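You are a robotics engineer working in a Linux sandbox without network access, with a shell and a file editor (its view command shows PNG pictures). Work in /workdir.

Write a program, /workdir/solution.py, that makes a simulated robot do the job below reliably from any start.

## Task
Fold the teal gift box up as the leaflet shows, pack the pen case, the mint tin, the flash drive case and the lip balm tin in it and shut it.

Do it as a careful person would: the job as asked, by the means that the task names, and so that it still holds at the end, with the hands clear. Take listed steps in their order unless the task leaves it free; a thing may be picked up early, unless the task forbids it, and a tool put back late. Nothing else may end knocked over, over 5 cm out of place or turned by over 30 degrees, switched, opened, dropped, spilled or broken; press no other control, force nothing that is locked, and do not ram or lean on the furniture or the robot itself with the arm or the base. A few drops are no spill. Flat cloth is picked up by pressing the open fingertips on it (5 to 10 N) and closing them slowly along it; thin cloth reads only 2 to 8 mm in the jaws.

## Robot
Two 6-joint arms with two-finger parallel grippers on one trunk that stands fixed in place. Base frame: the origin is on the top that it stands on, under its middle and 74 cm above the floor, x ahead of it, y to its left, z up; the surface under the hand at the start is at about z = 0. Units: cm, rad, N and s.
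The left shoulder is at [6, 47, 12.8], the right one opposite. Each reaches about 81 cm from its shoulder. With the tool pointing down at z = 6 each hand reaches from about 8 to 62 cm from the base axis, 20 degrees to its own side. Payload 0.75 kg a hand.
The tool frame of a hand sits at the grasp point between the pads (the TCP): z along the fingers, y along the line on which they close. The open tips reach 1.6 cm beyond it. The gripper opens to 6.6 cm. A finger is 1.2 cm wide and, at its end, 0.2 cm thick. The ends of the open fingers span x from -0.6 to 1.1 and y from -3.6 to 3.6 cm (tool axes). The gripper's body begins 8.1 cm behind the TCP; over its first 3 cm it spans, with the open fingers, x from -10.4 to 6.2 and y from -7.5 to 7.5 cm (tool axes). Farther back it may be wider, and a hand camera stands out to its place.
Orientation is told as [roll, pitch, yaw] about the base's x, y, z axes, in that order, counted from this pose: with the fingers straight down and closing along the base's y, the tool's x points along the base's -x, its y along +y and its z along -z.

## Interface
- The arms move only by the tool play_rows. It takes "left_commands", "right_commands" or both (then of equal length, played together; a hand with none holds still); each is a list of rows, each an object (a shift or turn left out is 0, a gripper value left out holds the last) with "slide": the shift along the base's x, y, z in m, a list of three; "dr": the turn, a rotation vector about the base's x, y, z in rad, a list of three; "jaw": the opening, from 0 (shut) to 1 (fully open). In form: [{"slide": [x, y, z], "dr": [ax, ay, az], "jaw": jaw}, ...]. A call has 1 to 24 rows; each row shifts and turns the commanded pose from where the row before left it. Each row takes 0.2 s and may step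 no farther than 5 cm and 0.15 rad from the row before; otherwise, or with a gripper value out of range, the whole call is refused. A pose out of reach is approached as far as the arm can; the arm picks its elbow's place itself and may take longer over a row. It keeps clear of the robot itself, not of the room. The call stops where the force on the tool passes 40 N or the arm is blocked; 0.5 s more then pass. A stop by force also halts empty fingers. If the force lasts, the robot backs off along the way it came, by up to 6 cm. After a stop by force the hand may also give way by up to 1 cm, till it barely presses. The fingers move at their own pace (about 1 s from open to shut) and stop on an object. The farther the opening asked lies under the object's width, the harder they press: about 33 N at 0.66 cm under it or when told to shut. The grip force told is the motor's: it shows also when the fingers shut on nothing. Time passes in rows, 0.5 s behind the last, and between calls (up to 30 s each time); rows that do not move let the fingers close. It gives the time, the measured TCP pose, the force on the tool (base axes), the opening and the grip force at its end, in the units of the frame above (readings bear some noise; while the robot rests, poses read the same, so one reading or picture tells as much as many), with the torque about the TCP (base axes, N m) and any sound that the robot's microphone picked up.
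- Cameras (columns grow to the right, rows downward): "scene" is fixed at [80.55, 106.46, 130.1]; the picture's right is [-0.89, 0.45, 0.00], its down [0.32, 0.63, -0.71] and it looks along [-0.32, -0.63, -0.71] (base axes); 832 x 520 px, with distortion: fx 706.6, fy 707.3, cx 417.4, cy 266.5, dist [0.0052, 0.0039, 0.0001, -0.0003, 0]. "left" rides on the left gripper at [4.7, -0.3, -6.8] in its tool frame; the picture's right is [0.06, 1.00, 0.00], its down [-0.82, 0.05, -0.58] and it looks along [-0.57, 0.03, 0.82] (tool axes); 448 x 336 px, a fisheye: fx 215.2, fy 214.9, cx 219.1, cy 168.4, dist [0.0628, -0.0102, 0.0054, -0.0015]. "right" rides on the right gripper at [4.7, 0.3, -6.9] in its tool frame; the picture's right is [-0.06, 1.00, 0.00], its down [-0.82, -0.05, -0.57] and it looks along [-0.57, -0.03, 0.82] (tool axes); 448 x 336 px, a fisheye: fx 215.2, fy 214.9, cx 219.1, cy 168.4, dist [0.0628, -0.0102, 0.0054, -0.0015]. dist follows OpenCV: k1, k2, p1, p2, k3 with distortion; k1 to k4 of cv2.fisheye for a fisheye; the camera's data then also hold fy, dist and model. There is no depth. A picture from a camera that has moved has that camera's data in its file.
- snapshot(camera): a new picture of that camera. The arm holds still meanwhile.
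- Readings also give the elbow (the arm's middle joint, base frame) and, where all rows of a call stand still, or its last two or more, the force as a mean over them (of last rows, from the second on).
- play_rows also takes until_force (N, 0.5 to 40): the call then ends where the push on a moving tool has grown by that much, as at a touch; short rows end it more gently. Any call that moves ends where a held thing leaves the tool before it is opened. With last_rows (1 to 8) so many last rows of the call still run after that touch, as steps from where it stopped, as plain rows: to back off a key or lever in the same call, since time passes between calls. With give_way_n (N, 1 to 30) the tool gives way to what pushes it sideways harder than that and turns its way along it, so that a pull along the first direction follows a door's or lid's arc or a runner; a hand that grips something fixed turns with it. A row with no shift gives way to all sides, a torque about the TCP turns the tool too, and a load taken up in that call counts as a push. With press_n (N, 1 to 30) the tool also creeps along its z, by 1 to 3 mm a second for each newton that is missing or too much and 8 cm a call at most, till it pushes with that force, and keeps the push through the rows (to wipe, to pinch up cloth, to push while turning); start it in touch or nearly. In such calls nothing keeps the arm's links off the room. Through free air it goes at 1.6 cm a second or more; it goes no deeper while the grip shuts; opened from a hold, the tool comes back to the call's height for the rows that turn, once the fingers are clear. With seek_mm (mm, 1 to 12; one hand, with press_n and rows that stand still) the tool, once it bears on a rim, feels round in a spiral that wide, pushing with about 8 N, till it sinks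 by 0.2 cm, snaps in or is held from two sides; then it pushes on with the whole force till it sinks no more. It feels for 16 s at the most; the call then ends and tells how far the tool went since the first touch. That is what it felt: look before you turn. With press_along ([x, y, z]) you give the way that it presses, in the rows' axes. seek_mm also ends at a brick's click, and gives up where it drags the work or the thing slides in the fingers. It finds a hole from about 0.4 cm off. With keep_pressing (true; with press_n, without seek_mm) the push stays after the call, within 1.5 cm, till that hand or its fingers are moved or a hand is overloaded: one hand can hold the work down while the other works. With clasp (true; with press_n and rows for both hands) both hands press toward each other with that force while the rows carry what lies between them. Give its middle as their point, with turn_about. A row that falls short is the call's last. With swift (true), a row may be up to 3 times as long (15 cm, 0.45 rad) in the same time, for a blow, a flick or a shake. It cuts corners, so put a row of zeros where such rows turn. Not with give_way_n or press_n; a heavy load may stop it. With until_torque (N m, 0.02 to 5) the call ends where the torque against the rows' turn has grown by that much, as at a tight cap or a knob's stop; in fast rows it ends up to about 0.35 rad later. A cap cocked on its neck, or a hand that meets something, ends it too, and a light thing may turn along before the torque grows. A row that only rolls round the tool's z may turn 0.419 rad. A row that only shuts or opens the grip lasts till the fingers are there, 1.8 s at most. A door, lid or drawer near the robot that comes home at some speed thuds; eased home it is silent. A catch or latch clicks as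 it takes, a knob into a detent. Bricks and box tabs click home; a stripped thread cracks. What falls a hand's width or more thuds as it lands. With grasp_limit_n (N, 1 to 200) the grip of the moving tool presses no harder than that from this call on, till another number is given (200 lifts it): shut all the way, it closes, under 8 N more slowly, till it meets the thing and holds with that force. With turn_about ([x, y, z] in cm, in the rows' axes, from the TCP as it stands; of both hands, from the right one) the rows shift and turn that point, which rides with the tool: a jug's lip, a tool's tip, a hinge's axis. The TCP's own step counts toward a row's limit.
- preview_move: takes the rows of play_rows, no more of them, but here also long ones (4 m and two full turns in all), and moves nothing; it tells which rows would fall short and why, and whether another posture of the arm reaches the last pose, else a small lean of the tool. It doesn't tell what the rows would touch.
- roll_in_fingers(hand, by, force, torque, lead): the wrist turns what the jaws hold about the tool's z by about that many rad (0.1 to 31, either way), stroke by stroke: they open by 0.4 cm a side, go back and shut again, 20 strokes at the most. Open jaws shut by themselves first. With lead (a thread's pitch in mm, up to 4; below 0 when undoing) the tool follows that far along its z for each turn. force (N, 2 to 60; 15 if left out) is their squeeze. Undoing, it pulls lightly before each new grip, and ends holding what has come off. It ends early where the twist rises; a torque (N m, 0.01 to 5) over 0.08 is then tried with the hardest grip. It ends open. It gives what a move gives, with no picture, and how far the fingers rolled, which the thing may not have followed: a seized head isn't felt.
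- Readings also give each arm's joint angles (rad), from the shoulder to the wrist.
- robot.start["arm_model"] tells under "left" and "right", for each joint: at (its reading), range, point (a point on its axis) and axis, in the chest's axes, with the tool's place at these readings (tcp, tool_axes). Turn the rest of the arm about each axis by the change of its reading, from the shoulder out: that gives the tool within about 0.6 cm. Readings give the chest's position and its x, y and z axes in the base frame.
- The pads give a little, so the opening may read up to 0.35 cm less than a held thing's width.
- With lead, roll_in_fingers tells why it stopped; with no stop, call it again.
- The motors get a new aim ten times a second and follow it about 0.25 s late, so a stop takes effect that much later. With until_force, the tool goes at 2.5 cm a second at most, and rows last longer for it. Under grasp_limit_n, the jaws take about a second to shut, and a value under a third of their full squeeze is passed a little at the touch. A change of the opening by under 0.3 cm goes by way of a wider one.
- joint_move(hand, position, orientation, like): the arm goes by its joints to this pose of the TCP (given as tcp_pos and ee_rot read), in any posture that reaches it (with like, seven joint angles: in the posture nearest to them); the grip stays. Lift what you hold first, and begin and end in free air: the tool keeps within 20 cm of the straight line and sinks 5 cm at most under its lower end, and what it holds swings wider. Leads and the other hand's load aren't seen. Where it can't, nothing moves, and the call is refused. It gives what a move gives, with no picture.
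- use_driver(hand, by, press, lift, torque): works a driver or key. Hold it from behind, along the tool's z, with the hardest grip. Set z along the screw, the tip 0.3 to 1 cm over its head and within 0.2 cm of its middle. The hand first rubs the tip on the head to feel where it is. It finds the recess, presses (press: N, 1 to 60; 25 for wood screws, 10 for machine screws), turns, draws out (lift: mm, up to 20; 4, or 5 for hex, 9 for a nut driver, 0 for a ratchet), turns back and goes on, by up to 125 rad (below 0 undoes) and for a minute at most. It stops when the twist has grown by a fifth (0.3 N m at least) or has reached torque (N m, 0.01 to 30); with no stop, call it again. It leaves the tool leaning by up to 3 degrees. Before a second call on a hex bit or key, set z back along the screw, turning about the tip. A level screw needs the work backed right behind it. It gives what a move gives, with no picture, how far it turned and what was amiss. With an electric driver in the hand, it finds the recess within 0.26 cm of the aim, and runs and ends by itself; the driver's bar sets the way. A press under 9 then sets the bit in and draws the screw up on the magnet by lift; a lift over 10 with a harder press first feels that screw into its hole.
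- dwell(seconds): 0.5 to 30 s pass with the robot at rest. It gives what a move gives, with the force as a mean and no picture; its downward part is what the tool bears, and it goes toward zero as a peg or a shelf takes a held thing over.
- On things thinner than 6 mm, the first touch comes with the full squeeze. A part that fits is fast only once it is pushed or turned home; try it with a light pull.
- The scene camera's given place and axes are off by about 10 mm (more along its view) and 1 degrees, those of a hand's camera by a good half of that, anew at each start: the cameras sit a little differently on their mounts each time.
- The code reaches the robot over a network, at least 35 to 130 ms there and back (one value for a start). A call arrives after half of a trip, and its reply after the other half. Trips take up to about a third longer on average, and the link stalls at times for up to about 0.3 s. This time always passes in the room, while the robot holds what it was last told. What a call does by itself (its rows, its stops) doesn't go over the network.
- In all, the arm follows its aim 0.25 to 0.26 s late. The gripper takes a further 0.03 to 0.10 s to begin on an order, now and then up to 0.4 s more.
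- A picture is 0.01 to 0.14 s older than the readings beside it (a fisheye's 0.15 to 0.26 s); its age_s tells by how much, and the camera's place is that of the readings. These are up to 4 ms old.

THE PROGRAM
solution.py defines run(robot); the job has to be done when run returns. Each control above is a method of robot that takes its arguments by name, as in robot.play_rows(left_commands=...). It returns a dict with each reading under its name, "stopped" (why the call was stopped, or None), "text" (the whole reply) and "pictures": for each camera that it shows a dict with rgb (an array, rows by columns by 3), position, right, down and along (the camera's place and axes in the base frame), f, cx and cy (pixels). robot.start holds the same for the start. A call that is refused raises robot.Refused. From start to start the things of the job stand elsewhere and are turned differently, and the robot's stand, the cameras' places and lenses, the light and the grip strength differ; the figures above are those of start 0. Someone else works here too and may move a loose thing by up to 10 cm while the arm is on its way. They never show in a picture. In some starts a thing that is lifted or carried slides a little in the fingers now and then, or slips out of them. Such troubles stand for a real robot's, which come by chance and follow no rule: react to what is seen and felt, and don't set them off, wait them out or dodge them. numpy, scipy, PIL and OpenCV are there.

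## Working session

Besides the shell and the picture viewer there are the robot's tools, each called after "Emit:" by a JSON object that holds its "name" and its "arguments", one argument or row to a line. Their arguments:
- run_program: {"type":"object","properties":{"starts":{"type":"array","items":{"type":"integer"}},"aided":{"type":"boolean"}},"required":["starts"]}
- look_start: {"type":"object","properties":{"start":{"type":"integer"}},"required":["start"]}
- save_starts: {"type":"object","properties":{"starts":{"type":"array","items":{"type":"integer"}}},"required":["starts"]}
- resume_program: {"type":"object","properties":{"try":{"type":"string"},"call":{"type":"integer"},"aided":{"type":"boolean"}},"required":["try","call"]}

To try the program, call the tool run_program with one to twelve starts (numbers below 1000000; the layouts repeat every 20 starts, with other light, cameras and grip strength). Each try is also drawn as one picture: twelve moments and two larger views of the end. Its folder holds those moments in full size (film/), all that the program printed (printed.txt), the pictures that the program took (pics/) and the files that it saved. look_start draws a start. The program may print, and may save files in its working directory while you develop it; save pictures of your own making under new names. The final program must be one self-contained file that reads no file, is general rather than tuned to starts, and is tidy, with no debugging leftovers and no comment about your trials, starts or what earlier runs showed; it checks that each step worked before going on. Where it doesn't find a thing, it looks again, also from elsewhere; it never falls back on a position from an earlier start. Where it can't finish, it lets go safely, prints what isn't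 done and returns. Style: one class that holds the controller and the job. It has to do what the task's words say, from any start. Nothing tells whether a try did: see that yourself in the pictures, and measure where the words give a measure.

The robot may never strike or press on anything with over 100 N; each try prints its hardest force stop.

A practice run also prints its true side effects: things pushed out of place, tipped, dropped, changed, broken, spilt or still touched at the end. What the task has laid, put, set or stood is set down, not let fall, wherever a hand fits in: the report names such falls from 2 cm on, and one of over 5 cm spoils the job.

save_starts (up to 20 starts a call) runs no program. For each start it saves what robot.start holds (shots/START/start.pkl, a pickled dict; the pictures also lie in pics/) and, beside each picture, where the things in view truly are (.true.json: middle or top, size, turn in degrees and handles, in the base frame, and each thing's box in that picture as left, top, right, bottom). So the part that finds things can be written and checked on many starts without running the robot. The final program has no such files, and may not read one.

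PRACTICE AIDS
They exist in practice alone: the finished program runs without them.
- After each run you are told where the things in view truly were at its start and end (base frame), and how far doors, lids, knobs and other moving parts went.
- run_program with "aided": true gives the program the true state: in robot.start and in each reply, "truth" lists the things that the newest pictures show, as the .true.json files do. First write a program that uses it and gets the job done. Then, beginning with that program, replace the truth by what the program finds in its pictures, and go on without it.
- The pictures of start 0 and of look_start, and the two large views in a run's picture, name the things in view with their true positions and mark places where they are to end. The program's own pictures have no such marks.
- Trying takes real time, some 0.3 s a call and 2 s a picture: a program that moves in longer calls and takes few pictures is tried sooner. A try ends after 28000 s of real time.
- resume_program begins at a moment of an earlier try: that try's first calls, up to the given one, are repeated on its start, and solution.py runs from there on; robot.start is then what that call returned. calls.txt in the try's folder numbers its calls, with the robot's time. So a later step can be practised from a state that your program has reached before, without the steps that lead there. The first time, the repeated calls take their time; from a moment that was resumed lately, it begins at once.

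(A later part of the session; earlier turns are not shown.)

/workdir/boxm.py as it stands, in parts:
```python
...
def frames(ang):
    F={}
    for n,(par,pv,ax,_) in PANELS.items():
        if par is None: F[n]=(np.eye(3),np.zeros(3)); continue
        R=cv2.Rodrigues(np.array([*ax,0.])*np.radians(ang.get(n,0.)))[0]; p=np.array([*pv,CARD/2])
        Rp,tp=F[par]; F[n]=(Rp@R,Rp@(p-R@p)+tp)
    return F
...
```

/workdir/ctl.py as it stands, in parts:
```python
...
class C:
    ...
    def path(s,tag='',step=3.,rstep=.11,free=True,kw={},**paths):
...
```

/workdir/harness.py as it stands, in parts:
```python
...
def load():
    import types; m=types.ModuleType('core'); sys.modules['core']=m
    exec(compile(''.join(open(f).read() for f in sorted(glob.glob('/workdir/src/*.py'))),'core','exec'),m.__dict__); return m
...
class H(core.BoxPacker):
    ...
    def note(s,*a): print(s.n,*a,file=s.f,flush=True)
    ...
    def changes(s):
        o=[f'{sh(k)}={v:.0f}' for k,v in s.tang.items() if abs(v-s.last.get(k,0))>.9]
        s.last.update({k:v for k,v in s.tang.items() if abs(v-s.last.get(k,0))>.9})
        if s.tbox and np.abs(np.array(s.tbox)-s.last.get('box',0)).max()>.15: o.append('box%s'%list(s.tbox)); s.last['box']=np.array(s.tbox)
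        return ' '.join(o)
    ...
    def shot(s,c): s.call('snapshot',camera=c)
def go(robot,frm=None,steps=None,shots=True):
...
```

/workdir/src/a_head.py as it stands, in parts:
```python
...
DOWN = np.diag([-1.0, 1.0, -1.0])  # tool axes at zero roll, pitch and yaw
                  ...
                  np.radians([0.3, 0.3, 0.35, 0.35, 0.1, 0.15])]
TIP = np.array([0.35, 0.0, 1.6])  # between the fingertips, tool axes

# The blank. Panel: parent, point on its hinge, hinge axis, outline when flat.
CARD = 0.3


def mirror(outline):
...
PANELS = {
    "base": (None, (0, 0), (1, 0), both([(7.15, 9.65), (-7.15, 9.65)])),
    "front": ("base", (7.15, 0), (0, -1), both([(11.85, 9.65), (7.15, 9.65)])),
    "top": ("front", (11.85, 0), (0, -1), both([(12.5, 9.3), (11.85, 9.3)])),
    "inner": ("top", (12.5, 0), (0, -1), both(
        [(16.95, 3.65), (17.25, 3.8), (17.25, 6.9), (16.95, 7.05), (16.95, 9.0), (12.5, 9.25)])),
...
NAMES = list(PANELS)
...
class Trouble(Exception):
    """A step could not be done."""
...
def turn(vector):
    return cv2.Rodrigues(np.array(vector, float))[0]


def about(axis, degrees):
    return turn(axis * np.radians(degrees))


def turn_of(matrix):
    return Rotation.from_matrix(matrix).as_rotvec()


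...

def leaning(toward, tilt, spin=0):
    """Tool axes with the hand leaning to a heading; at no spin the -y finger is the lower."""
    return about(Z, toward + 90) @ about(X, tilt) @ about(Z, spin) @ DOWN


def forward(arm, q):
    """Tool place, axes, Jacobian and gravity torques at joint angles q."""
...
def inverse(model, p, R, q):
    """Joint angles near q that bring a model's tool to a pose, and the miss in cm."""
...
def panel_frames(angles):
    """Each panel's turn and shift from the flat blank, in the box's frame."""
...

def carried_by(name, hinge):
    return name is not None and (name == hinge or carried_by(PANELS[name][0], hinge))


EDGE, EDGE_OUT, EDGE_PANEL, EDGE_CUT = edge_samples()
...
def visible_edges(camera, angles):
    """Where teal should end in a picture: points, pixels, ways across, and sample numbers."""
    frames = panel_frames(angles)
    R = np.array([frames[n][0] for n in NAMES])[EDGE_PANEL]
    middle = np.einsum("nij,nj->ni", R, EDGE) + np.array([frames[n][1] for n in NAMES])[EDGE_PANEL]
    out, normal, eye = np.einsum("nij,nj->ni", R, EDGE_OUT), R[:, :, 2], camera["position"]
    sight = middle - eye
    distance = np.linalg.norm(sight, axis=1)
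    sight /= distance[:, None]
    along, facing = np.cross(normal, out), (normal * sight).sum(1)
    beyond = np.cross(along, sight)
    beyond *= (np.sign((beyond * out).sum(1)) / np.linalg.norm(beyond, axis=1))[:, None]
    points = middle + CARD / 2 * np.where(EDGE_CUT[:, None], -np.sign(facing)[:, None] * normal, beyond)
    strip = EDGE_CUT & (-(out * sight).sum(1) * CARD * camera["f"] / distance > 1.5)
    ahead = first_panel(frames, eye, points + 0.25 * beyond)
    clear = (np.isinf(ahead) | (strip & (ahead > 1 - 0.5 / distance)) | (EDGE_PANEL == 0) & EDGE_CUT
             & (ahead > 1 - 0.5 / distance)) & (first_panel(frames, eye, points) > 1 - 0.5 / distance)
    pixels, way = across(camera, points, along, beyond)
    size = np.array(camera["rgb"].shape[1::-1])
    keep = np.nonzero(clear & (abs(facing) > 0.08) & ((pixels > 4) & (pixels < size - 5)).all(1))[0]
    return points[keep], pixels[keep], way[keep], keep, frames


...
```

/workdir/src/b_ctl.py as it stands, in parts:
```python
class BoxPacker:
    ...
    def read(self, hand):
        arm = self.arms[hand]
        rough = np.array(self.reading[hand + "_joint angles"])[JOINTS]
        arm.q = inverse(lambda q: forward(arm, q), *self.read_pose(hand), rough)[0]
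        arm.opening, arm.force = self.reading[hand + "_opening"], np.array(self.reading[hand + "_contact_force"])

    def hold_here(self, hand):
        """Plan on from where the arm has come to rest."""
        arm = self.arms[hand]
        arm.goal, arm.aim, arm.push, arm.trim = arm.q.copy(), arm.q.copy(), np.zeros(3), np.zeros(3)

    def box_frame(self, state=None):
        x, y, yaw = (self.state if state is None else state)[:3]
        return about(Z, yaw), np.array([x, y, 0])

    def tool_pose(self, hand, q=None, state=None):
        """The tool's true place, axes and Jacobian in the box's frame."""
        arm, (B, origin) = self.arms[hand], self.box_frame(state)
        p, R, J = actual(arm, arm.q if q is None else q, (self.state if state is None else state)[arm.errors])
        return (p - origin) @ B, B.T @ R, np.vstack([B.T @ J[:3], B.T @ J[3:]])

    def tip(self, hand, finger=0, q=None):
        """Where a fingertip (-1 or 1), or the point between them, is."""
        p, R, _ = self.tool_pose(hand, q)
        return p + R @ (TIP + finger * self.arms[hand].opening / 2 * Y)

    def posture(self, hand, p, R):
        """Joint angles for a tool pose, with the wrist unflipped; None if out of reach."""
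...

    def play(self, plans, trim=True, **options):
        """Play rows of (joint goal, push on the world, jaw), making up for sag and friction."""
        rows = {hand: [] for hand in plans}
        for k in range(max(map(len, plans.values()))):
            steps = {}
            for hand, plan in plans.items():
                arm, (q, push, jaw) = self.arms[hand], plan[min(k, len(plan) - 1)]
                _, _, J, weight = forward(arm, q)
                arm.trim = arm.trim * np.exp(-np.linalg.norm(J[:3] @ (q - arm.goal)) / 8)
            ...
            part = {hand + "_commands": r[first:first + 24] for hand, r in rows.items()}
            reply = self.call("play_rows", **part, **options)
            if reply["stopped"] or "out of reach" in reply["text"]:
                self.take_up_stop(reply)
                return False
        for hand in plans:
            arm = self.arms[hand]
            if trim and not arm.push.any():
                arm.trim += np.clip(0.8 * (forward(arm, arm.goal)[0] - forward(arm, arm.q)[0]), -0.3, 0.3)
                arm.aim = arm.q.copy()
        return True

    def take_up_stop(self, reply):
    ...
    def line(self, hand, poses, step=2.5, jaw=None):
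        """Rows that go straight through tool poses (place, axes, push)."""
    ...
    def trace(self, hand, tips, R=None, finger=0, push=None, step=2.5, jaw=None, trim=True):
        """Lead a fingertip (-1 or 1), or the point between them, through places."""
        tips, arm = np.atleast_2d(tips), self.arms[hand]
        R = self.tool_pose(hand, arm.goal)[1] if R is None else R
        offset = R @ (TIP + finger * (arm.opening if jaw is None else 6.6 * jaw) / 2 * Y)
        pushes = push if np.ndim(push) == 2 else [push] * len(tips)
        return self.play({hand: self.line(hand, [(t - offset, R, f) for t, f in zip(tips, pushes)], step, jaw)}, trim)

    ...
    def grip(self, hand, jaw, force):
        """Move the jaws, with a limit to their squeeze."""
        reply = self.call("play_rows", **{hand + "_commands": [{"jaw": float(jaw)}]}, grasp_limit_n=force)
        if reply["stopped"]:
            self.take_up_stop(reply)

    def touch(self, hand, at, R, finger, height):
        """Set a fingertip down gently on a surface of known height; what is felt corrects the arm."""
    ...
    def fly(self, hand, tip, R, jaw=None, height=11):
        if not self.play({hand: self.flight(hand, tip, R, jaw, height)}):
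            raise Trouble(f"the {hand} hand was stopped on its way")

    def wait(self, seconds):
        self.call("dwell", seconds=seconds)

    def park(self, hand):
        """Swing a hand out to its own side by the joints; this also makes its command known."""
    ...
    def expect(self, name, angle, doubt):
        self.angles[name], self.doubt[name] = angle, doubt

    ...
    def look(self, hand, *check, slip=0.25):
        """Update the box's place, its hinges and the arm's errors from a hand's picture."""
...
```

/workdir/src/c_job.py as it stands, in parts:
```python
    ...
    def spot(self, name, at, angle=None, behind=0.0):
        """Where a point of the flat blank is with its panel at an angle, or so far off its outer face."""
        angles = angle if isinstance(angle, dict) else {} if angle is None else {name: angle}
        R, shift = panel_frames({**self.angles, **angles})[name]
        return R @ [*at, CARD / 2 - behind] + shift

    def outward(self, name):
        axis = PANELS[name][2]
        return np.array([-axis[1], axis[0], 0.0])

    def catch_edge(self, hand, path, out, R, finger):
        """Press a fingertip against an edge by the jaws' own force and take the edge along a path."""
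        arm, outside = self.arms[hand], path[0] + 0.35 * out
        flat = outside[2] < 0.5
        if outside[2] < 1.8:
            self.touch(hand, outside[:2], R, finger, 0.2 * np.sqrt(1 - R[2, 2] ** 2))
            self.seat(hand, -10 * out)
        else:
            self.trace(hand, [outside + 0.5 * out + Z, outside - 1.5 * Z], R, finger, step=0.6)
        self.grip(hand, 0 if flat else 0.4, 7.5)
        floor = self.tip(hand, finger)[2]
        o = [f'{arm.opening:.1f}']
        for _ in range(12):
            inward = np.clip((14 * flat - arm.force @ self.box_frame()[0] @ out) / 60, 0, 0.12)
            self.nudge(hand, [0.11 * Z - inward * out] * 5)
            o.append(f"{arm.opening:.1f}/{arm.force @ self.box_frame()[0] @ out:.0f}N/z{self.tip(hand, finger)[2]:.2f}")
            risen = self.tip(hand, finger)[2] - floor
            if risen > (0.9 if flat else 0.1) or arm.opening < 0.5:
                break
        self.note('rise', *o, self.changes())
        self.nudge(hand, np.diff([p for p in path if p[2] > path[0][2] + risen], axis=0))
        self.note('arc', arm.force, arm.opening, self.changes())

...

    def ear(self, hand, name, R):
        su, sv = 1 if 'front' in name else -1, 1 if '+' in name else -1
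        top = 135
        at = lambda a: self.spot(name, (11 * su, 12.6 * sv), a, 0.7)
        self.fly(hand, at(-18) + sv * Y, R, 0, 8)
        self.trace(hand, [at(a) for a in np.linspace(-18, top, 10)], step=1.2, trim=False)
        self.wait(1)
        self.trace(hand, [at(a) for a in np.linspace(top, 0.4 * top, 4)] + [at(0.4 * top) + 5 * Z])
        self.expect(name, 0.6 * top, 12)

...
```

```bash
cd /workdir; sed -n '/^21 look/,/^54 touch/p' runs/039_start0/log.txt | grep -v "^     " | cut -c1-200; sed -n 24,36p runs/039_start0/calls.txt
```

```text
21 look r  77/82 d [-0.01 -0.17 -0.15]  
24 touch right 0.15 [-0.4 -0.2  7.2]
25 exp r e[-0.  0. -0.] F[ 4  3 20] 
27 exp  top=4 inner=9 box[29.9, -12.0, 0.2, 89.0, 0]
28 exp r e[-0.1 -0.4  0.1] F[ 8  5 11] top=9 inner=16
29 exp r e[-0.  -0.4  0.1] F[ 7  4 12] inner=27
30 wait 
33 lever  top=-0 inner=10 box[29.1, -11.9, 0.2, 89.0, 0]
33 EXP inner 
36 look r  85/100 d [0.85 0.16 0.04] front=0~2(-0) ['be-']
39 touch right 0.17 [-1.3 -2.4  7.7]
40 exp r e[-0. -0.  0.] F[-4 -4 16] 
42 exp r e[ 0.1 -0.4  0.1] F[ 7  3 11] top=1 inner=20 box[28.5, -12.1, 0.2, 88.0, 0]
43 exp r e[ 0.  -0.4  0.3] F[ 5  3 12] top=5 inner=28
44 exp r e[-0.  -0.4  0.3] F[ 0 -1 17] inner=39
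45 wait 
48 lever  top=-1 inner=18 box[27.9, -12.1, 0.2, 89.0, 0]
48 EXP inner 
51 look r  100/113 d [1.23 0.23 0.23] front=-0~2(-0) 
54 touch right 0.14 [-1.8 -2.8  9.8]
24 32.4 s play_rows
25 33.3 s play_rows
26 38.9 s play_rows
27 40.8 s play_rows
28 42.6 s play_rows
29 44.0 s play_rows
30 48.6 s dwell
31 48.6 s snapshot
32 49.8 s play_rows
33 51.5 s play_rows
34 53.9 s play_rows
35 55.0 s dwell
36 55.0 s snapshot
```

```bash
cd /workdir; sed -n 39,48p runs/039_start0/calls.txt; sed -n 54,64p runs/039_start0/calls.txt; cat > t1.py <<'EOF'
import harness,pickle,numpy as np
from core import *
for run in ('039_start0','039_start6','038_start6','038_start1'):
  print(run)
  for n,h,cam,st in pickle.load(open(f'runs/{run}/pics.pkl','rb')):
    s=harness.H.__new__(harness.H); s.__dict__.update(st); A=s.arms[h]
    p,R,_=s.tool_pose(h); p0,R0,_=s.tool_pose(h,A.goal)
    print(n,h,'dp',(p-p0).round(2),'dR',np.degrees(turn_of(R@R0.T)).round(1),'trim',A.trim.round(2))
EOF
python3 t1.py
```

```text
39 58.5 s play_rows
40 59.4 s play_rows
41 65.0 s play_rows
42 66.4 s play_rows
43 67.7 s play_rows
44 69.1 s play_rows
45 73.7 s dwell
46 73.7 s snapshot
47 74.9 s play_rows
48 76.6 s play_rows
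54 86.0 s play_rows
55 86.9 s play_rows
56 91.1 s play_rows
57 92.7 s play_rows
58 94.1 s play_rows
59 95.5 s play_rows
60 100.0 s dwell
61 100.1 s snapshot
62 101.2 s play_rows
63 103.2 s play_rows
64 105.8 s play_rows
039_start0
8 right dp [ 0.09 -0.02  0.  ] dR [-0.1  0.1 -0.1] trim [-0.08  0.01 -0.03]
10 left dp [-0.17 -0.21 -0.21] dR [0.2 0.1 0.2] trim [0.13 0.05 0.16]
13 right dp [-0.09  0.01  0.04] dR [ 0.   0.1 -0.1] trim [ 0.02 -0.02 -0.08]
15 left dp [ 0.13  0.04 -0.04] dR [0.1 0.1 0. ] trim [-0.07  0.02 -0.01]
21 right dp [-0.02  0.08 -0.07] dR [-0.1  0.3  0.2] trim [-0.   -0.08 -0.03]
36 right dp [ 0.14 -0.05  0.24] dR [0.3 1.6 0.4] trim [-0.22  0.01 -0.22]
51 right dp [ 0.27 -0.03  0.14] dR [-2.5  0.1  0.3] trim [-0.23 -0.02 -0.12]
66 right dp [ 0.13 -0.17  0.69] dR [ 0.1  0.5 -1. ] trim [-0.2   0.2  -0.41]
85 right dp [0.08 0.22 0.55] dR [ 1.1 -0.7 -0.2] trim [-0.09 -0.18 -0.31]
85 right dp [0.08 0.22 0.55] dR [ 1.1 -0.7 -0.2] trim [-0.09 -0.18 -0.31]
039_start6
8 right dp [0.06 0.08 0.01] dR [-0.2 -0.1  0.2] trim [-0.06 -0.08 -0.03]
10 left dp [-0.21  0.06  0.27] dR [ 0.  -0.3 -0. ] trim [ 0.13 -0.16 -0.19]
13 right dp [ 0.04  0.03 -0.1 ] dR [-0.4 -0.2 -0. ] trim [-0.08 -0.08  0.02]
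15 left dp [-0.13 -0.01 -0.1 ] dR [-0.   0.1 -0.1] trim [ 0.11 -0.04 -0.04]
21 right dp [0.11 0.15 0.03] dR [ 0.1 -0.3 -0.1] trim [-0.1  -0.14 -0.08]
37 right dp [-0.55 -0.25 -0.84] dR [-0.4  1.3  0.7] trim [0.44 0.34 0.44]
51 right dp [-1.26 -0.62 -1.87] dR [-2.2 -1.3  0.7] trim [0.32 0.32 0.32]
51 right dp [-1.28 -0.58 -1.87] dR [-2.3 -1.2  0.7] trim [0.32 0.32 0.32]
038_start6
8 right dp [0.1  0.04 0.02] dR [0.1 0.  0.2] trim [-0.1  -0.04 -0.04]
10 left dp [-0.17  0.06  0.22] dR [-0.1 -0.1  0.1] trim [ 0.12 -0.16 -0.16]
13 right dp [ 0.01  0.02 -0.12] dR [-0.1  0.  -0.2] trim [-0.05 -0.04  0.02]
15 left dp [-0.09  0.02 -0.19] dR [ 0.2 -0.1 -0.1] trim [ 0.1  -0.08  0.05]
24 right dp [0.04 0.04 0.06] dR [ 0.1 -0.  -0.1] trim [-0.05 -0.05 -0.07]
48 left dp [-0.16 -0.03  0.14] dR [-0.   0.2 -0.1] trim [ 0.1   0.09 -0.1 ]
71 right dp [ 0.06  0.04 -0.03] dR [ 0.1 -0.  -0.3] trim [-0.06 -0.07  0.01]
81 right dp [0.2  0.09 0.21] dR [-0.2  0.   0.1] trim [-0.19 -0.08 -0.2 ]
038_start1
8 right dp [-0.07  0.05 -0.09] dR [-0.2  0.1 -0.1] trim [ 0.05 -0.04  0.04]
10 left dp [-0.12 -0.06  0.1 ] dR [-0.1  0.1 -0.1] trim [ 0.09 -0.04 -0.05]
13 right dp [-0.02 -0.07 -0.  ] dR [ 0.1  0.3 -0.2] trim [ 0.01  0.03 -0.04]
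15 left dp [ 0.05 -0.   -0.01] dR [-0.2  0.  -0.2] trim [-0.02  0.   -0.09]
23 right dp [-0.11  0.14 -0.04] dR [0.2 0.1 0.1] trim [ 0.07 -0.1  -0.01]
52 left dp [-0.19 -0.12  0.15] dR [-0.4 -0.1 -0.1] trim [ 0.12  0.14 -0.13]
73 right dp [-0.06 -0.05  0.02] dR [ 0.2  0.1 -0.2] trim [ 0.01 -0.04 -0.03]
83 right dp [-0.14  0.17 -0.09] dR [0.1 0.  0.2] trim [ 0.1  -0.14  0.01]
```

```bash
cd /workdir; python3 - <<'EOF'
import pickle,numpy as np
d=pickle.load(open('shots/6/start.pkl','rb'))
print(np.round(d['arm_model']['right']['range'],2)); print(np.round(d['arm_model']['right']['point'],1),d['arm_model']['right']['at'])
EOF
cat off.py viz.py
```

```text
[[-3.05  3.05]
 [-1.82  1.22]
 [ 0.    0.  ]
 [ 0.03  3.11]
 [-3.05  3.05]
 [-1.83  2.2 ]
 [-3.05  3.05]]
[[  6.  -47.   -4.8]
 [  6.  -47.    0. ]
 [  6.  -47.    0. ]
 [ 18.4 -29.2  21.6]
 [ 29.6 -13.2  25.7]
 [ 35.2  -5.1  27.7]
 [ 35.1  -5.2  17.2]] [0.96272, 0.59044, 0.0, 0.77493, 0.0, 1.79106, 0.96028]
import sys,pickle,glob,numpy as np
import harness
from core import *
class R_: start=None
def load(run,step):
    import os; os.chdir('/workdir/v'); d=harness.H(R_(),(run,step)); os.chdir('/workdir'); return d
from off import *
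def restore(run,k):
    import os
    P=pickle.load(open(glob.glob(f'/workdir/runs/{run}*/pics.pkl')[0],'rb')); P=[p for p in P if p[0]==k][0]
    os.chdir('/workdir/v'); d=harness.H.__new__(harness.H); d.__dict__.update(P[3]); d.f=sys.stdout; d.pics=[]; os.chdir('/workdir')
    return d,P[1],P[2]
def draw(cam,angles,sc=2):
    im=cv2.resize(cam['rgb'][:,:,::-1],None,fx=sc,fy=sc,interpolation=cv2.INTER_CUBIC)
    px=visible_edges(cam,angles)[1]
    for p in px: cv2.circle(im,tuple(((p+.5)*sc).astype(int)),1,(0,0,255),-1)
    return im
```

```bash
cd /workdir; cp -r src v/src_old; python3 - <<'EOF'
import re
p='src/a_head.py'; s=open(p).read()
s=s.replace('''def leaning(toward, tilt, spin=0):
    """Tool axes with the hand leaning to a heading; at no spin the -y finger is the lower."""
    return about(Z, toward + 90) @ about(X, tilt) @ about(Z, spin) @ DOWN
''','''def leaning(toward, tilt, spin=0, aside=0):
    """Tool axes with the hand leaning to a heading; at no spin the -y finger is the lower."""
    return about(Z, toward + 90) @ about(X, tilt) @ about(Y, aside) @ about(Z, spin) @ DOWN
''')
s=s.replace('''TIP = np.array([0.35, 0.0, 1.6])  # between the fingertips, tool axes
''','''TIP = np.array([0.35, 0.0, 1.6])  # between the fingertips, tool axes
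# Points on the gripper's body: its bar and the housings of its two cameras.
BODY = np.array([(x, y, z) for z in (-8.1, -11.1) for x, y in (
    [(x, y) for x in (-2, 2) for y in (-7.5, -5, 5, 7.5)]
    + [(x, y) for x in (-10.4, -8, -5, 6.2) for y in (-2.4, 2.4)])] + [(6.2, 0, -6.3), (3.5, 0, -5.3)])
''')
open(p,'w').write(s)
p='src/b_ctl.py'; s=open(p).read()
s=s.replace('''                arm.trim += np.clip(0.8 * (forward(arm, arm.goal)[0] - forward(arm, arm.q)[0]), -0.3, 0.3)
                arm.aim = arm.q.copy()
        return True
''','''                self.correct(arm)
        return True

    def correct(self, arm):
        """Learn from a free arm's miss: a small one is friction, the rest a shifted command."""
        (p, R), (goal, axes) = forward(arm, arm.q)[:2], forward(arm, arm.goal)[:2]
        miss, turned = goal - p, turn_of(R @ axes.T)
        trim = np.clip(arm.trim + 0.8 * miss, -0.25, 0.25)
        turned *= max(0.0, 1 - 0.004 / (np.linalg.norm(turned) + 1e-9))
        arm.command = (arm.command[0] - (arm.trim + 0.8 * miss - trim), turn(turned) @ arm.command[1])
        arm.trim, arm.aim = trim, arm.q.copy()
''')
s=s.replace('''    def play(self, plans,''','''    def clearance(self, p, R):
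        """How far the gripper's body stays off the table, the card and the pole."""
        body, (B, origin) = p + BODY @ R.T, self.box_frame()
        card = edge_places(panel_frames(self.angles))[::3]
        gaps = np.linalg.norm(body[:, None] - card, axis=2)
        return min(body[:, 2].min(), gaps.min() - 0.5, np.linalg.norm((body @ B.T + origin)[:, :2], axis=1).min() - 4)

    def ease(self, hand, poses):
        """How well an arm gets through tool poses: 1 is at ease, under 0 impossible."""
        arm, q, worst = self.arms[hand], self.posture(hand, *poses[0]), 1.0
        for p, R in poses if q is not None else []:
            q, miss = inverse(lambda a: self.tool_pose(hand, a), p, R, q)
            inside = min((q - arm.limits[:, 0]).min(), (arm.limits[:, 1] - q).min())
            worst = min(worst, (inside - 0.08) / 0.3, (q[2] - 0.4) / 0.6, (q[4] - 0.2) / 0.4,
                        (self.clearance(p, R) - 0.7) / 1.5, 2 - 20 * miss)
        return -9 if q is None else worst

    def play(self, plans,''')
open(p,'w').write(s)
p='src/a_head.py'; s=open(p).read()
s=s.replace('''def carried_by(name''','''def edge_places(frames):
    R, shift = (np.array([frames[n][k] for n in NAMES])[EDGE_PANEL] for k in (0, 1))
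    return np.einsum("nij,nj->ni", R, EDGE) + shift


def carried_by(name''')
s=s.replace('''    middle = np.einsum("nij,nj->ni", R, EDGE) + np.array([frames[n][1] for n in NAMES])[EDGE_PANEL]
''','''    middle = edge_places(frames)
''')
open(p,'w').write(s)
p='src/c_job.py'; s=open(p).read()
a=s.index('    def catch_edge'); b=s.index('    def ear(')
s=s[:a]+'''    def stance(self, hand, name, places, tilts):
        """The place on a hinge, and the way to hold the hand there, that suit the arm at these tilts."""
        out = self.outward(name)
        toward = np.degrees(np.arctan2(out[1], out[0]))
        options = []
        for k, place in enumerate(places):
            for spin in (0, 180):
                for aside in (0, -12, 12, -24, 24):
                    hinge = self.spot(PANELS[name][0], place) + CARD / 2 * Z
                    axes = [leaning(toward, tilt, spin, aside) for tilt in tilts]
                    poses = [(hinge + h * Z - R @ TIP, R) for R, h in zip(axes[:1] + axes, [7] + [0.8] * len(axes))]
                    options.append((self.ease(hand, poses) - abs(aside) / 60 - 0.1 * k, place, spin, aside))
        ease, place, spin, aside = max(options)
        self.note('stance', name, round(ease, 2), place, spin, aside)
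        if ease < -0.6:
            raise Trouble(f"the {hand} hand cannot reach the {name}")
        return place, (lambda tilt: leaning(toward, tilt, spin, aside)), (1 if spin else -1), abs(np.sin(np.radians(aside))) / 2

    def slope(self, name):
        """How steeply a panel stands."""
        return sum(self.angles[n] for n in NAMES if carried_by(name, n))

    def lever(self, hand, name, places, width, hold=10, last=-48):
        """Lift a flat panel: one fingertip presses at its hinge, the other's pad tilts its edge up."""
        arm, out, slope = self.arms[hand], self.outward(name), self.slope(name)
        place, axes, outer, corner = self.stance(hand, name, places, np.linspace(4, last, 5))
        gap = width * np.cos(np.radians(slope)) + 0.9
        hinge = lambda: self.spot(PANELS[name][0], place) * [1, 1, 0] + (CARD + corner) * Z - 0.15 * out
        first = np.degrees(CARD / gap) + 0.4
        self.fly(hand, hinge() + gap / 2 * out + (2 + width * np.sin(np.radians(slope))) * Z, axes(first), gap / 6.6, 8)
        self.look(hand, slip=0.7)
        at = hinge()
        self.touch(hand, at[:2], axes(first), -outer, at[2])
        self.play({hand: [(arm.goal, -k * Z, None) for k in (9, 18)]})
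        rec = lambda t: self.note(t, (self.tip(hand, -outer) - at).round(1), 'zo %.2f' % self.tip(hand, outer)[2], arm.force @ self.box_frame()[0], arm.opening, self.changes())
        rec('P')
        self.grip(hand, 0, 14)
        rec('G')
        held = arm.opening > width * np.cos(np.radians(slope)) - 1.2
        if held:
            pivot = TIP - outer * arm.opening / 2 * Y
            self.play({hand: self.line(hand, [(at - axes(t) @ pivot, axes(t), -18 * Z) for t in np.linspace(first, last, 14)[1:]])})
            rec('R')
            self.wait(hold)
            rec('W')
            held = arm.opening > 2
            self.play({hand: self.line(hand, [(at + h * Z - axes(t) @ pivot, axes(t), None) for t, h in ((last, 0.2), (-20, 0.7))])}, False)
        self.trace(hand, [at + 0.8 * out + k * Z for k in (1.2, 1.3, 1.4, 6)], axes(-15), -outer, jaw=1)
        self.grip(hand, 1, 200)
        self.expect(name, 0.55 * (slope - last - 8) if held else slope, 8)
        rec('E')

    def crease(self, hand, name, places, width, hold=15, first=33, last=-41):
        """Grip a raised panel and bend it well over, so that it springs back to about upright."""
        arm, out, slope = self.arms[hand], self.outward(name), self.slope(name)
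        first = min(first, 90 - slope)
        place, axes, outer, corner = self.stance(hand, name, places, np.linspace(first, last, 6))

        def pose(tilt, across, along):
            R = axes(tilt)
            upright = axes(tilt)[:, 2] - (axes(tilt)[:, 2] @ np.cross(Z, out)) * np.cross(Z, out)
            hinge = self.spot(PANELS[name][0], place)
            return hinge + across * outer * R[:, 1] - (along + corner) * upright / np.linalg.norm(upright) - R @ TIP, R

        def clearing(skew):
            """Where the fingers stand, across and along the tool, round a panel at a skew to it."""
            edge = width * np.sin(np.radians(skew)) + 0.8
            along = max(1.0, (0.35 + edge * np.sin(np.radians(first))) / np.cos(np.radians(first)))
            return min(along, width) * np.tan(np.radians(skew)) - 0.9, edge, along

        inside, edge, along = clearing(90 - first - slope)
        jaw = (edge - inside) / 6.6
        p, R = pose(first, (inside + edge) / 2, width + 1.5)
        self.fly(hand, p + R @ TIP, R, jaw, 9)
        self.look(hand, name, slip=0.7)
        inside, edge, along = clearing(max(0, 90 - first - self.slope(name)))
        jaw = (edge - inside) / 6.6
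        rec = lambda t: self.note(t, 'zo %.2f' % self.tip(hand, outer)[2], (self.tip(hand) - self.tip(hand, q=arm.goal)).round(1), arm.force @ self.box_frame()[0], arm.opening, self.changes())
        self.play({hand: self.line(hand, [(*pose(first, (inside + edge) / 2, s), None) for s in (width + 1, along + 0.5, along)], 1.0, jaw)}, False)
        rec('D')
        self.play({hand: self.line(hand, [(*pose(first, (inside + edge) / 2 * k, 1.1 + k * (along - 1.1)), -6 * (1 - k) * Z) for k in np.linspace(1, 0, 7)], jaw=0)}, False, grasp_limit_n=200)
        rec('C')
        self.play({hand: self.line(hand, [(*pose(t, 0, 1.1), -8 * Z) for t in np.linspace(first, last, 14)])})
        rec('R')
        self.wait(hold)
        rec('W'); self.shot(hand)
        rest = 0.58 * (90 - last)
        self.play({hand: self.line(hand, [(*pose(t, 0, 1.1), None) for t in np.linspace(last, 90 - rest, 4)])}, False)
        self.grip(hand, 0.35, 200)
        self.play({hand: self.line(hand, [(*pose(90 - rest, 0, width + 2), None)])})
        self.expect(name, rest, 8)
        rec('E')

'''+s[b:]
open(p,'w').write(s)
EOF
cat > solution.py <<'EOF'
import sys; sys.path.insert(0,'/workdir')
import harness
from core import *
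def exp(s):
    N,F=s.near,s.far
    s.park(F)
    for name,pl,w in (('side-',[(0,-9.65),(3,-9.65),(-3,-9.65)],4.7),('side+',[(0,9.65),(3,9.65),(-3,9.65)],4.7),('inner',[(12.5,0),(12.5,-2)],4.45)):
        s.lever(N,name,pl,w); s.crease(N,name,pl,w)
harness.H.exp=exp
def run(robot): harness.go(robot,steps=['find_blank','exp'],shots=False)
EOF
cat > t1.py <<'EOF'
from off import *
import time
for run in ('039_start0','039_start6'):
    s=load(run,'exp'); s.f=sys.stdout; t=time.time()
    for name,pl,w in (('side-',[(0,-9.65),(3,-9.65),(-3,-9.65)],4.7),('side+',[(0,9.65),(3,9.65),(-3,9.65)],4.7),('inner',[(12.5,0),(12.5,-2)],4.45)):
        for tl in (np.linspace(4,-48,5),np.linspace(33,-41,6)):
            try: s.stance('right',name,pl,tl)
            except Trouble as e: print(e)
    print(time.time()-t)
EOF
python3 t1.py
```

```text
15 stance side- 0.88 (0, -9.65) 180 0
15 stance side- 1.0 (0, -9.65) 0 0
15 stance side+ 0.73 (0, 9.65) 180 0
15 stance side+ -0.49 (0, 9.65) 0 24
15 stance inner 0.89 (12.5, 0) 0 0
15 stance inner 0.39 (12.5, 0) 0 -12
5.347885370254517
15 stance side- 0.88 (0, -9.65) 180 0
15 stance side- 1.0 (0, -9.65) 0 0
15 stance side+ 0.47 (3, 9.65) 180 0
15 stance side+ 0.44 (0, 9.65) 180 0
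15 stance inner 0.89 (12.5, 0) 0 0
15 stance inner 1.0 (12.5, 0) 0 0
4.103090524673462
```

Emit:
{"name": "run_program", "arguments": {
  "starts": [6,0],
  "aided": true
}}

```text
start 6: the program ran to its end; ended at 129 s after 53 calls; force stops 2, the hardest at 44 N; side effects: none; picture: runs/040_start6/film.png
truly, at the start (base frame, cm): teal gift box middle [20.0, -17.0, 0.2], turned 90.0 degrees; pen case middle [23.3, 23.2, 1.4], turned -73.0 degrees; teal gift box inside top [19.8, -17.0, 0.3], turned 90.0 degrees; mint tin middle [14.9, 25.2, 1.3], turned -73.0 degrees; flash drive case middle [17.4, 16.9, 1.4], turned -73.0 degrees; lip balm tin middle [8.8, 18.8, 1.4], turned -73.0 degrees; teal gift box right front ear middle [29.7, -5.0, 0.2], turned to -0.0 degrees (shut 90.0, open 0.0); teal gift box inner wall middle [34.8, -17.0, 0.2], turned to 0.0 degrees (shut 90.0, open 0.0); teal gift box wall top middle [32.2, -17.0, 0.2], turned to -0.0 degrees (shut 90.0, open 0.0); teal gift box front wall middle [29.5, -17.0, 0.2], turned to -0.0 degrees (shut 90.0, open 0.0); teal gift box right side middle [20.0, -5.0, 0.2], turned to 0.0 degrees (shut 90.0, open 0.0); gift tray middle [15.7, 20.9, 0.6], turned -73.0 degrees; teal gift box right back ear middle [10.5, -5.0, 0.2], turned to 0.0 degrees (shut 90.0, open 0.0); teal gift box left front ear middle [29.7, -29.0, 0.2], turned to -0.0 degrees (shut 90.0, open 0.0); teal gift box back wall middle [10.4, -17.0, 0.2], turned to -0.0 degrees (shut 90.0, open 0.0); teal gift box left side middle [20.0, -29.0, 0.2], turned to 0.0 degrees (shut 90.0, open 0.0)
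truly, at the end (base frame, cm): teal gift box middle [20.6, -16.2, 0.2], turned 91.0 degrees; pen case middle [23.3, 23.2, 1.4], turned -73.0 degrees; teal gift box inside top [20.4, -16.2, 0.3], turned 91.0 degrees; mint tin middle [14.9, 25.2, 1.3], turned -73.0 degrees; flash drive case middle [17.4, 16.9, 1.4], turned -73.0 degrees; lip balm tin middle [8.8, 18.8, 1.4], turned -73.0 degrees; teal gift box right side middle [20.5, -4.2, 0.2], turned to 0.0 degrees (shut 90.0, open 0.0); teal gift box right front ear middle [30.2, -4.1, 0.2], turned to 0.3 degrees (shut 90.0, open 0.0); teal gift box right back ear middle [11.0, -4.3, 0.2], turned to 0.2 degrees (shut 90.0, open 0.0); teal gift box front wall middle [30.1, -16.1, 0.2], turned to 0.1 degrees (shut 90.0, open 0.0); teal gift box wall top middle [32.8, -16.1, 0.2], turned to -0.0 degrees (shut 90.0, open 0.0); teal gift box inner wall middle [35.4, -16.0, 0.2], turned to -0.0 degrees (shut 90.0, open 0.0); teal gift box back wall middle [11.1, -16.3, 0.2], turned to 0.0 degrees (shut 90.0, open 0.0); teal gift box right lid wing middle [1.6, -5.5, 0.2], turned to 0.0 degrees (shut 90.0, open 0.0); teal gift box left side middle [20.7, -27.0, 2.3], turned to 62.5 degrees (shut 90.0, open 0.0); teal gift box left front ear middle [30.5, -26.8, 2.2], turned to -0.0 degrees (shut 90.0, open 0.0)
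truly, parts that move: teal gift box right front ear turns from 90 (shut) to 0 (open) degrees: -0 at the start, -0 to 0.3 on the way, 0.3 at the end; teal gift box inner wall turns from 90 (shut) to 0 (open) degrees: 0 at the start, 0 to 0 on the way, -0 at the end; teal gift box wall top turns from 90 (shut) to 0 (open) degrees: -0 at the start, -0 to -0 on the way, -0 at the end; teal gift box front wall turns from 90 (shut) to 0 (open) degrees: -0 at the start, -0 to 0.5 on the way, 0.1 at the end; teal gift box right side turns from 90 (shut) to 0 (open) degrees: 0 at the start, 0 to 0.1 on the way, 0 at the end; teal gift box right back ear turns from 90 (shut) to 0 (open) degrees: 0 at the start, 0 to 0.2 on the way, 0.2 at the end; teal gift box left front ear turns from 90 (shut) to 0 (open) degrees: -0 at the start, -0 to -0 on the way, -0 at the end; teal gift box back wall turns from 90 (shut) to 0 (open) degrees: -0 at the start, -0 to 0.1 on the way, 0 at the end

start 0: the program ran to its end; ended at 128 s after 55 calls; force stops 0; side effects: none; picture: runs/040_start0/film.png
truly, at the start (base frame, cm): teal gift box middle [30.0, -12.0, 0.2], turned 90.0 degrees; pen case middle [23.4, 33.9, 1.4], turned -22.0 degrees; teal gift box inside top [29.8, -12.0, 0.3], turned 90.0 degrees; mint tin middle [16.7, 28.5, 1.3], turned -22.0 degrees; flash drive case middle [24.7, 25.4, 1.4], turned -22.0 degrees; lip balm tin middle [17.9, 19.8, 1.4], turned -22.0 degrees; teal gift box left front ear middle [39.7, -24.0, 0.2], turned to -0.0 degrees (shut 90.0, open 0.0); teal gift box left side middle [30.0, -24.0, 0.2], turned to 0.0 degrees (shut 90.0, open 0.0); teal gift box left back ear middle [20.5, -24.0, 0.2], turned to 0.0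 degrees (shut 90.0, open 0.0); gift tray middle [20.5, 26.5, 0.6], turned -22.0 degrees; teal gift box front wall middle [39.5, -12.0, 0.2], turned to -0.0 degrees (shut 90.0, open 0.0); teal gift box wall top middle [42.2, -12.0, 0.2], turned to -0.0 degrees (shut 90.0, open 0.0); teal gift box inner wall middle [44.8, -12.0, 0.2], turned to 0.0 degrees (shut 90.0, open 0.0); teal gift box left lid wing middle [11.1, -23.0, 0.2], turned to 0.0 degrees (shut 90.0, open 0.0); teal gift box back wall middle [20.4, -12.0, 0.2], turned to -0.0 degrees (shut 90.0, open 0.0)
truly, at the end (base frame, cm): teal gift box middle [30.7, -11.0, 0.2], turned 91.0 degrees; pen case middle [23.4, 33.9, 1.4], turned -22.0 degrees; teal gift box inside top [30.6, -11.0, 0.3], turned 91.0 degrees; mint tin middle [16.7, 28.5, 1.3], turned -22.0 degrees; flash drive case middle [24.7, 25.4, 1.4], turned -22.0 degrees; lip balm tin middle [17.9, 19.8, 1.4], turned -22.0 degrees; teal gift box right side middle [30.5, 1.0, 0.4], turned to 6.6 degrees (shut 90.0, open 0.0); teal gift box right front ear middle [40.2, 1.2, 0.4], turned to 0.1 degrees (shut 90.0, open 0.0); teal gift box right back ear middle [21.0, 0.8, 0.4], turned to 0.1 degrees (shut 90.0, open 0.0); teal gift box front wall middle [40.3, -10.8, 0.2], turned to 0.3 degrees (shut 90.0, open 0.0); teal gift box back wall middle [21.2, -11.2, 0.2], turned to 0.0 degrees (shut 90.0, open 0.0); teal gift box wall top middle [42.9, -10.8, 0.2], turned to -0.0 degrees (shut 90.0, open 0.0); teal gift box inner wall middle [45.6, -10.7, 0.2], turned to -0.0 degrees (shut 90.0, open 0.0); teal gift box right lid wing middle [11.7, -0.4, 0.2], turned to 0.1 degrees (shut 90.0, open 0.0); teal gift box left side middle [30.9, -21.3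, 2.4], turned to 74.9 degrees (shut 90.0, open 0.0); teal gift box lid middle [12.2, -11.4, 0.2], turned to -0.0 degrees (shut 90.0, open 0.0)
truly, parts that move: teal gift box left front ear turns from 90 (shut) to 0 (open) degrees: -0 at the start, -0.2 to -0 on the way, -0.2 at the end; teal gift box left side turns from 90 (shut) to 0 (open) degrees: 0 at the start, 0 to 132.1 on the way, 74.9 at the end; teal gift box left back ear turns from 90 (shut) to 0 (open) degrees: 0 at the start, 0 to 0.1 on the way, 0 at the end; teal gift box front wall turns from 90 (shut) to 0 (open) degrees: -0 at the start, -0 to 0.3 on the way, 0.3 at the end; teal gift box wall top turns from 90 (shut) to 0 (open) degrees: -0 at the start, -0 to -0 on the way, -0 at the end; teal gift box inner wall turns from 90 (shut) to 0 (open) degrees: 0 at the start, 0 to 0 on the way, -0 at the end; teal gift box left lid wing turns from 90 (shut) to 0 (open) degrees: 0 at the start, 0 to 0.1 on the way, 0.1 at the end; teal gift box back wall turns from 90 (shut) to 0 (open) degrees: -0 at the start, -0 to 0.1 on the way, 0 at the end
```

```bash
cd /workdir; S=exp W=150 ./L 2 | grep -v " lever \| exp \| crease "
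```

```text
## runs/040_start0
17 stance side- 0.88 (0, -9.65) 180 0
20 look r  152/167 d [-0.18 -0.1   0.01]  
23 touch right 0.19 [-2.7 -2.1 13.9]
24 P [ 0.  -0.1 -0. ] zo -0.04 [ 2.2  6.1 21.3] 5.51 
25 G [-0.  -0.7 -0.1] zo -0.05 [ 0.3  1.5 19.8] 4.42 box[30.0, -12.3, 0.2, 90.0, 0]
26 R [ 0.  -0.1  0.1] zo 3.61 [ -4.69 -14.5   23.1 ] 4.38 
27 wait box[30.2, -11.7, 0.2, 89.0, 0]
27 W [0.1 0.  0.1] zo 3.61 [-3.3 -8.7 22.7] 4.38 
28   TXT ['stopped in row 4 (right hand): the held thing left the tool; the commanded pose is now the measured one']
30 E [ 0.3 -0.6  6.4] zo 8.41 [ 1.3  0.5 -4.4] 6.57 
30 stance side- 1.0 (0, -9.65) 0 0
34 look r  120/162 d [ 0.18 -0.5   0.02] s-=27~2(26) 
35 D zo 0.74 [-0.   0.   0.2] [-0.48 -1.21  2.9 ] 2.54 
36 C zo 1.85 [0.6 0.1 0.9] [ -4.34 -11.46  20.  ] 0.52 
37 R zo 2.52 [0.4 1.1 1.5] [-0.46  4.09 23.6 ] 0.19 
38 wait s-=132 box[30.8, -11.9, 0.2, 89.0, 0]
38 W zo 2.44 [0.4 1.  1.4] [-0.15  3.8  23.7 ] 0.2 
42 E zo 6.65 [0.1 0.3 0.3] [ 0.98  1.61 -4.1 ] 2.27 
42 stance side+ 0.71 (0, 9.65) 180 0
45 look r  117/119 d [-0.96 -1.03  0.34]  
48 touch right 0.4 [-1.2 -0.3  9.2]
49 P [0.2 0.2 0. ] zo -0.01 [-0.09 -0.6  21.  ] 5.5 
50 G [ 0.3  1.1 -0.1] zo -0.02 [ 0.28  2.   16.9 ] 4.07 box[31.0, -10.1, 0.2, 90.0, 0]
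51 R [-0.2  0.5  0.2] zo 1.40 [2.28 2.12 2.2 ] 1.23 
52 W [-0.2  0.7  0.5] zo 0.83 [-1.    0.29  0.1 ] 0.02 
55 E [-0.   1.1  6.1] zo 8.14 [ 0.19  1.3  -4.1 ] 6.59 
55 stance side+ -0.57 (0, 9.65) 0 24
55 TROUBLE the right hand cannot reach its place
## runs/040_start6
17 stance side- 0.88 (0, -9.65) 180 0
20 look r  165/168 d [-0.16 -0.06 -0.  ]  
22 touch right 0.06 [-0.2  1.4 13.9]
23 P [ 0.1 -0.1 -0. ] zo -0.01 [ 3.86  2.71 24.5 ] 5.56 
24 G [ 0.1 -0.8 -0.1] zo -0.01 [ 2.91  0.23 26.8 ] 4.45 box[20.0, -17.4, 0.2, 90.0, 0]
25 R [-0.1 -0.2  0.1] zo 3.60 [ -3.31 -13.53  25.7 ] 4.39 
26 wait box[20.1, -16.7, 0.2, 89.0, 0]
26 W [-0.   0.   0.1] zo 3.61 [-2.38 -7.65 25.  ] 4.38 
27   TXT ['stopped in row 4 (right hand): the held thing left the tool; the commanded pose is now the measured one']
29 E [-0.2 -0.2  6.2] zo 8.19 [ 0.7   0.18 -4.4 ] 6.57 
29 stance side- 1.0 (0, -9.65) 0 0
33 look r  104/130 d [ 0.16 -0.34  0.  ] s-=28~2(26) ['front']
34 D zo 0.59 [0.1 0.  0.1] [ 0.7 -0.1  3.9] 2.55 
35 C zo 1.51 [0.3 0.3 0.6] [ -5.08 -12.57  20.5 ] 0.69 
36   TXT ['stopped in row 9 (right hand): the force on the tool passed its limit at 40 N (the readings are from after the stop); the commanded pose is
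36 R zo 2.98 [0. 0. 0.] [-0.55  7.2   8.4 ] 0.46 
37 wait s-=71 box[20.5, -14.4, 0.2, 90.0, 0]
37 W zo 3.00 [ 0.1 -0.   0. ] [0.14 5.8  9.3 ] 0.44 
39   TXT ['stopped in row 17 (right hand): the force on the tool passed its limit at 44 N (the readings are from after the stop); the commanded pose i
41 E zo 6.42 [0.3 0.4 0. ] [ 3.63  4.08 -1.  ] 2.29 
41 stance side+ 0.46 (3, 9.65) 180 0
44 look r  110/118 d [-0.43 -1.2   0.35] s-=76~8(63) 
46 touch right 0.31 [-1.8 -4.9  6.5]
47 P [ 0.  -0.1  0. ] zo -0.03 [-2.69 -9.47 17.2 ] 5.51 
48 G [ 0.   1.  -0.1] zo -0.02 [-0.22 -2.3  16.  ] 4.08 box[20.8, -15.3, 0.2, 90.0, 0]
49 R [-0.2  0.6  0.1] zo 0.36 [0.02 2.5  3.9 ] 0.0 
50 W [-0.2  0.5  0. ] zo 0.33 [-0.28  2.5   6.1 ] 0.0 
53 E [-0.  1.  6.] zo 7.98 [-0.09  0.7  -3.9 ] 6.6 
53 stance side+ 0.22 (0, 9.65) 180 0
53 TROUBLE the right hand cannot reach its place
```

```bash
cd /workdir; python3 - <<'EOF'
p='src/c_job.py'; s=open(p).read()
a=s.index('    def stance'); b=s.index('    def ear(')
s=s[:a]+'''    def stance(self, hand, name, places, tilts):
        """The place on a hinge, and the way to hold the hand there, that suit the arm at these tilts."""
        out = self.outward(name)
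        toward = np.degrees(np.arctan2(out[1], out[0]))
        options = []
        for k, place in enumerate(places):
            hinge = self.spot(PANELS[name][0], place)
            for spin in (0, 180):
                for aside in (0, -12, 12, -24, 24):
                    axes = [leaning(toward, tilt, spin, aside) for tilt in tilts]
                    poses = [(hinge + 3 * out + 8 * Z - axes[0] @ TIP, axes[0])]
                    poses += [(hinge + 1.5 * Z - R @ TIP, R) for R in axes]
                    options.append((self.ease(hand, poses) - abs(aside) / 60 - 0.1 * k, place, spin, aside))
        ease, place, spin, aside = max(options)
        self.note('stance', name, round(ease, 2), place, spin, aside)
        if ease < -0.6:
            raise Trouble(f"the {hand} hand cannot reach the {name}")
        return SimpleNamespace(
            out=out, outer=1 if spin else -1, corner=abs(np.sin(np.radians(aside))) / 2,
            axes=lambda tilt: leaning(toward, tilt, spin, aside),
            hinge=lambda: self.spot(PANELS[name][0], place) * [1, 1, 0])

    def slope(self, name):
        """How steeply a panel stands."""
        return sum(self.angles[n] for n in NAMES if carried_by(name, n))

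    def lever(self, hand, name, st, width, inset, last=-48):
        """Lift a flat panel: one fingertip presses at its hinge, the other's pad tilts its edge up."""
        arm, slope = self.arms[hand], self.slope(name)
        span = width * np.cos(np.radians(slope)) + inset
        first = np.degrees(CARD / (span + 0.7)) + 0.4
        at = st.hinge() + (CARD + st.corner) * Z - inset * st.out
        self.trace(hand, at + (1.5 + width * np.sin(np.radians(slope))) * Z, st.axes(first), -st.outer, jaw=(span + 0.7) / 6.6)
        self.touch(hand, at[:2], st.axes(first), -st.outer, at[2])
        self.play({hand: [(arm.goal, -k * Z, None) for k in (9, 18)]})
        rec = lambda t: self.note(t, (self.tip(hand, -st.outer) - at).round(1), 'zo %.2f' % self.tip(hand, st.outer)[2], (arm.force @ self.box_frame()[0]).round(), arm.opening, self.changes())
        rec('P')
        self.grip(hand, 0, 14)
        rec('G')
        pivot = TIP - st.outer * arm.opening / 2 * Y
        pose = lambda tilt, shift, push=None: (at + shift - st.axes(tilt) @ pivot, st.axes(tilt), push)
        if arm.opening > span - 1.3:
            self.play({hand: self.line(hand, [pose(t, 0, -18 * Z) for t in np.linspace(first, last, 14)[1:]])})
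            rec('R')
        if arm.opening > span - 1.8:
            self.wait(8)
            self.expect(name, 0.55 * (slope - last), 8)
            rec('W')
        tilt = -np.degrees(np.arcsin(st.outer * self.tool_pose(hand)[1][2, 1]))
        away = [pose(tilt, 0.5 * Z + 0.3 * st.out), pose(tilt, 1.5 * Z + 0.5 * st.out), pose(tilt / 2, 4 * Z)]
        self.play({hand: self.line(hand, away, jaw=min(1, (arm.opening + 1) / 6.6))}, grasp_limit_n=200)
        rec('E')

    def crease(self, hand, name, st, width, last, first=8):
        """Grip a raised panel and bend it well over, so that it springs back to about upright."""
        arm, R, slope = self.arms[hand], st.axes(first), self.slope(name)
        rec = lambda t: self.note(t, self.tip(hand).round(2), (self.tip(hand) - self.tip(hand, q=arm.goal)).round(1), (arm.force @ self.box_frame()[0]).round(), arm.opening, self.changes())
        edge = width * np.cos(np.radians(slope)) + 0.5
        gap = edge + 0.3
        low = st.hinge() + (edge - gap / 2) * st.out + (0.2 + st.corner + gap / 2 * np.sin(np.radians(first))) * Z
        self.trace(hand, [low + k * Z - (0.5 * st.out + R[:, 2] / -R[2, 2]) * [1, 1, 0] * 0 for k in (width, 2, 0.8, 0)], R, jaw=gap / 6.6, step=1, trim=False)
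        rec('D')
        axis = np.cross(Z, st.out)
        down = R[:, 2] - (R[:, 2] @ axis) * axis
        for k in range(6):
            # The panel lifts the hand as the jaws straighten it; the hand follows it over the hinge.
            tip = self.tip(hand)
            over = st.hinge() + CARD / 2 * Z + down * (tip[2] + (k == 0) - st.corner - CARD / 2) / down[2] + st.corner * Z
            self.hold_here(hand)
            self.play({hand: self.line(hand, [(over - R @ TIP, R, -6 * Z)], 0.6, 0)}, False, grasp_limit_n=200)
            rec('C')
            if k and arm.force[2] < 13:
                break
        tip = self.tip(hand)
        hinge = tip - down * (tip[2] - CARD / 2) / down[2]
        pivot = self.tool_pose(hand)[1].T @ (hinge - self.tool_pose(hand)[0])
        pose = lambda tilt, push=None, lift=0: (hinge + lift * Z - st.axes(tilt) @ pivot, st.axes(tilt), push)
        self.play({hand: self.line(hand, [pose(t, -8 * Z) for t in np.linspace(first, last, 10)])})
        rec('R')
        held, rest = 0.1 < arm.opening < 0.6, 0.57 * (90 - last)
        if held:
            self.wait(15)
            rec('W')
        self.play({hand: self.line(hand, [pose(t) for t in np.linspace(last, 90 - rest, 4)])}, False)
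        self.grip(hand, 0.35, 200)
        self.trace(hand, self.tip(hand) - 4.5 * self.tool_pose(hand)[1][:, 2])
        self.expect(name, rest if held else slope, 4 if held else 15)
        rec('E')
        return held

    def fold_up(self, hand, name, places, width, inset=0.45, last=-41):
        """Fold a panel of the flat blank up with one hand."""
        st = self.stance(hand, name, places, np.linspace(8, -48, 5))
        for _ in range(6):
            self.fly(hand, st.hinge() + width / 2 * st.out + (2.5 + width * np.sin(np.radians(self.slope(name)))) * Z, st.axes(4), 0.9, 8 if _ == 0 else 5)
            self.look(hand, *[name] * (_ > 0), slip=2)
            if self.slope(name) < 18:
                self.lever(hand, name, st, width, inset)
            elif self.crease(hand, name, st, width, last):
                return
        raise Trouble("could not fold the " + name)

    def sides(self):
        self.park(self.far)
        for name, v in (('side-', -9.65), ('side+', 9.65)):
            self.fold_up(self.near, name, [(u, v) for u in (0, 3, -3)], 4.7)

    def inner(self):
        self.fold_up(self.near, 'inner', [(12.5, 0), (12.5, -2)], 4.45, 0.2)

'''+s[b:]
s=s.replace("low + k * Z - (0.5 * st.out + R[:, 2] / -R[2, 2]) * [1, 1, 0] * 0 for","low + k * Z for")
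open(p,'w').write(s)
EOF
cat > solution.py <<'EOF'
import sys; sys.path.insert(0,'/workdir')
import harness
def run(robot): harness.go(robot,steps=['find_blank','sides','inner'],shots=False)
EOF
cat > L <<'EOF'
#!/bin/bash
# show the log of the n newest runs, from step S on; V=1 also shows the per-move lines
cd /workdir; for d in $(ls -d runs/* | tail -${1:-1}); do echo "## $d"; awk -v s="===== $S" 'index($0,s){p=1} p||/TROUBLE|TXT|BAD/' $d/log.txt | grep -v " touch . e" | grep -v "wait $" | { if [ -z "$V" ]; then grep -v "^[0-9]* [a-z_]* [lr] e\["; else cat; fi; } | cut -c1-${W:-150}; grep -A30 Traceback $d/printed.txt | tail -8; done; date
EOF
```

```text
(no output)
```

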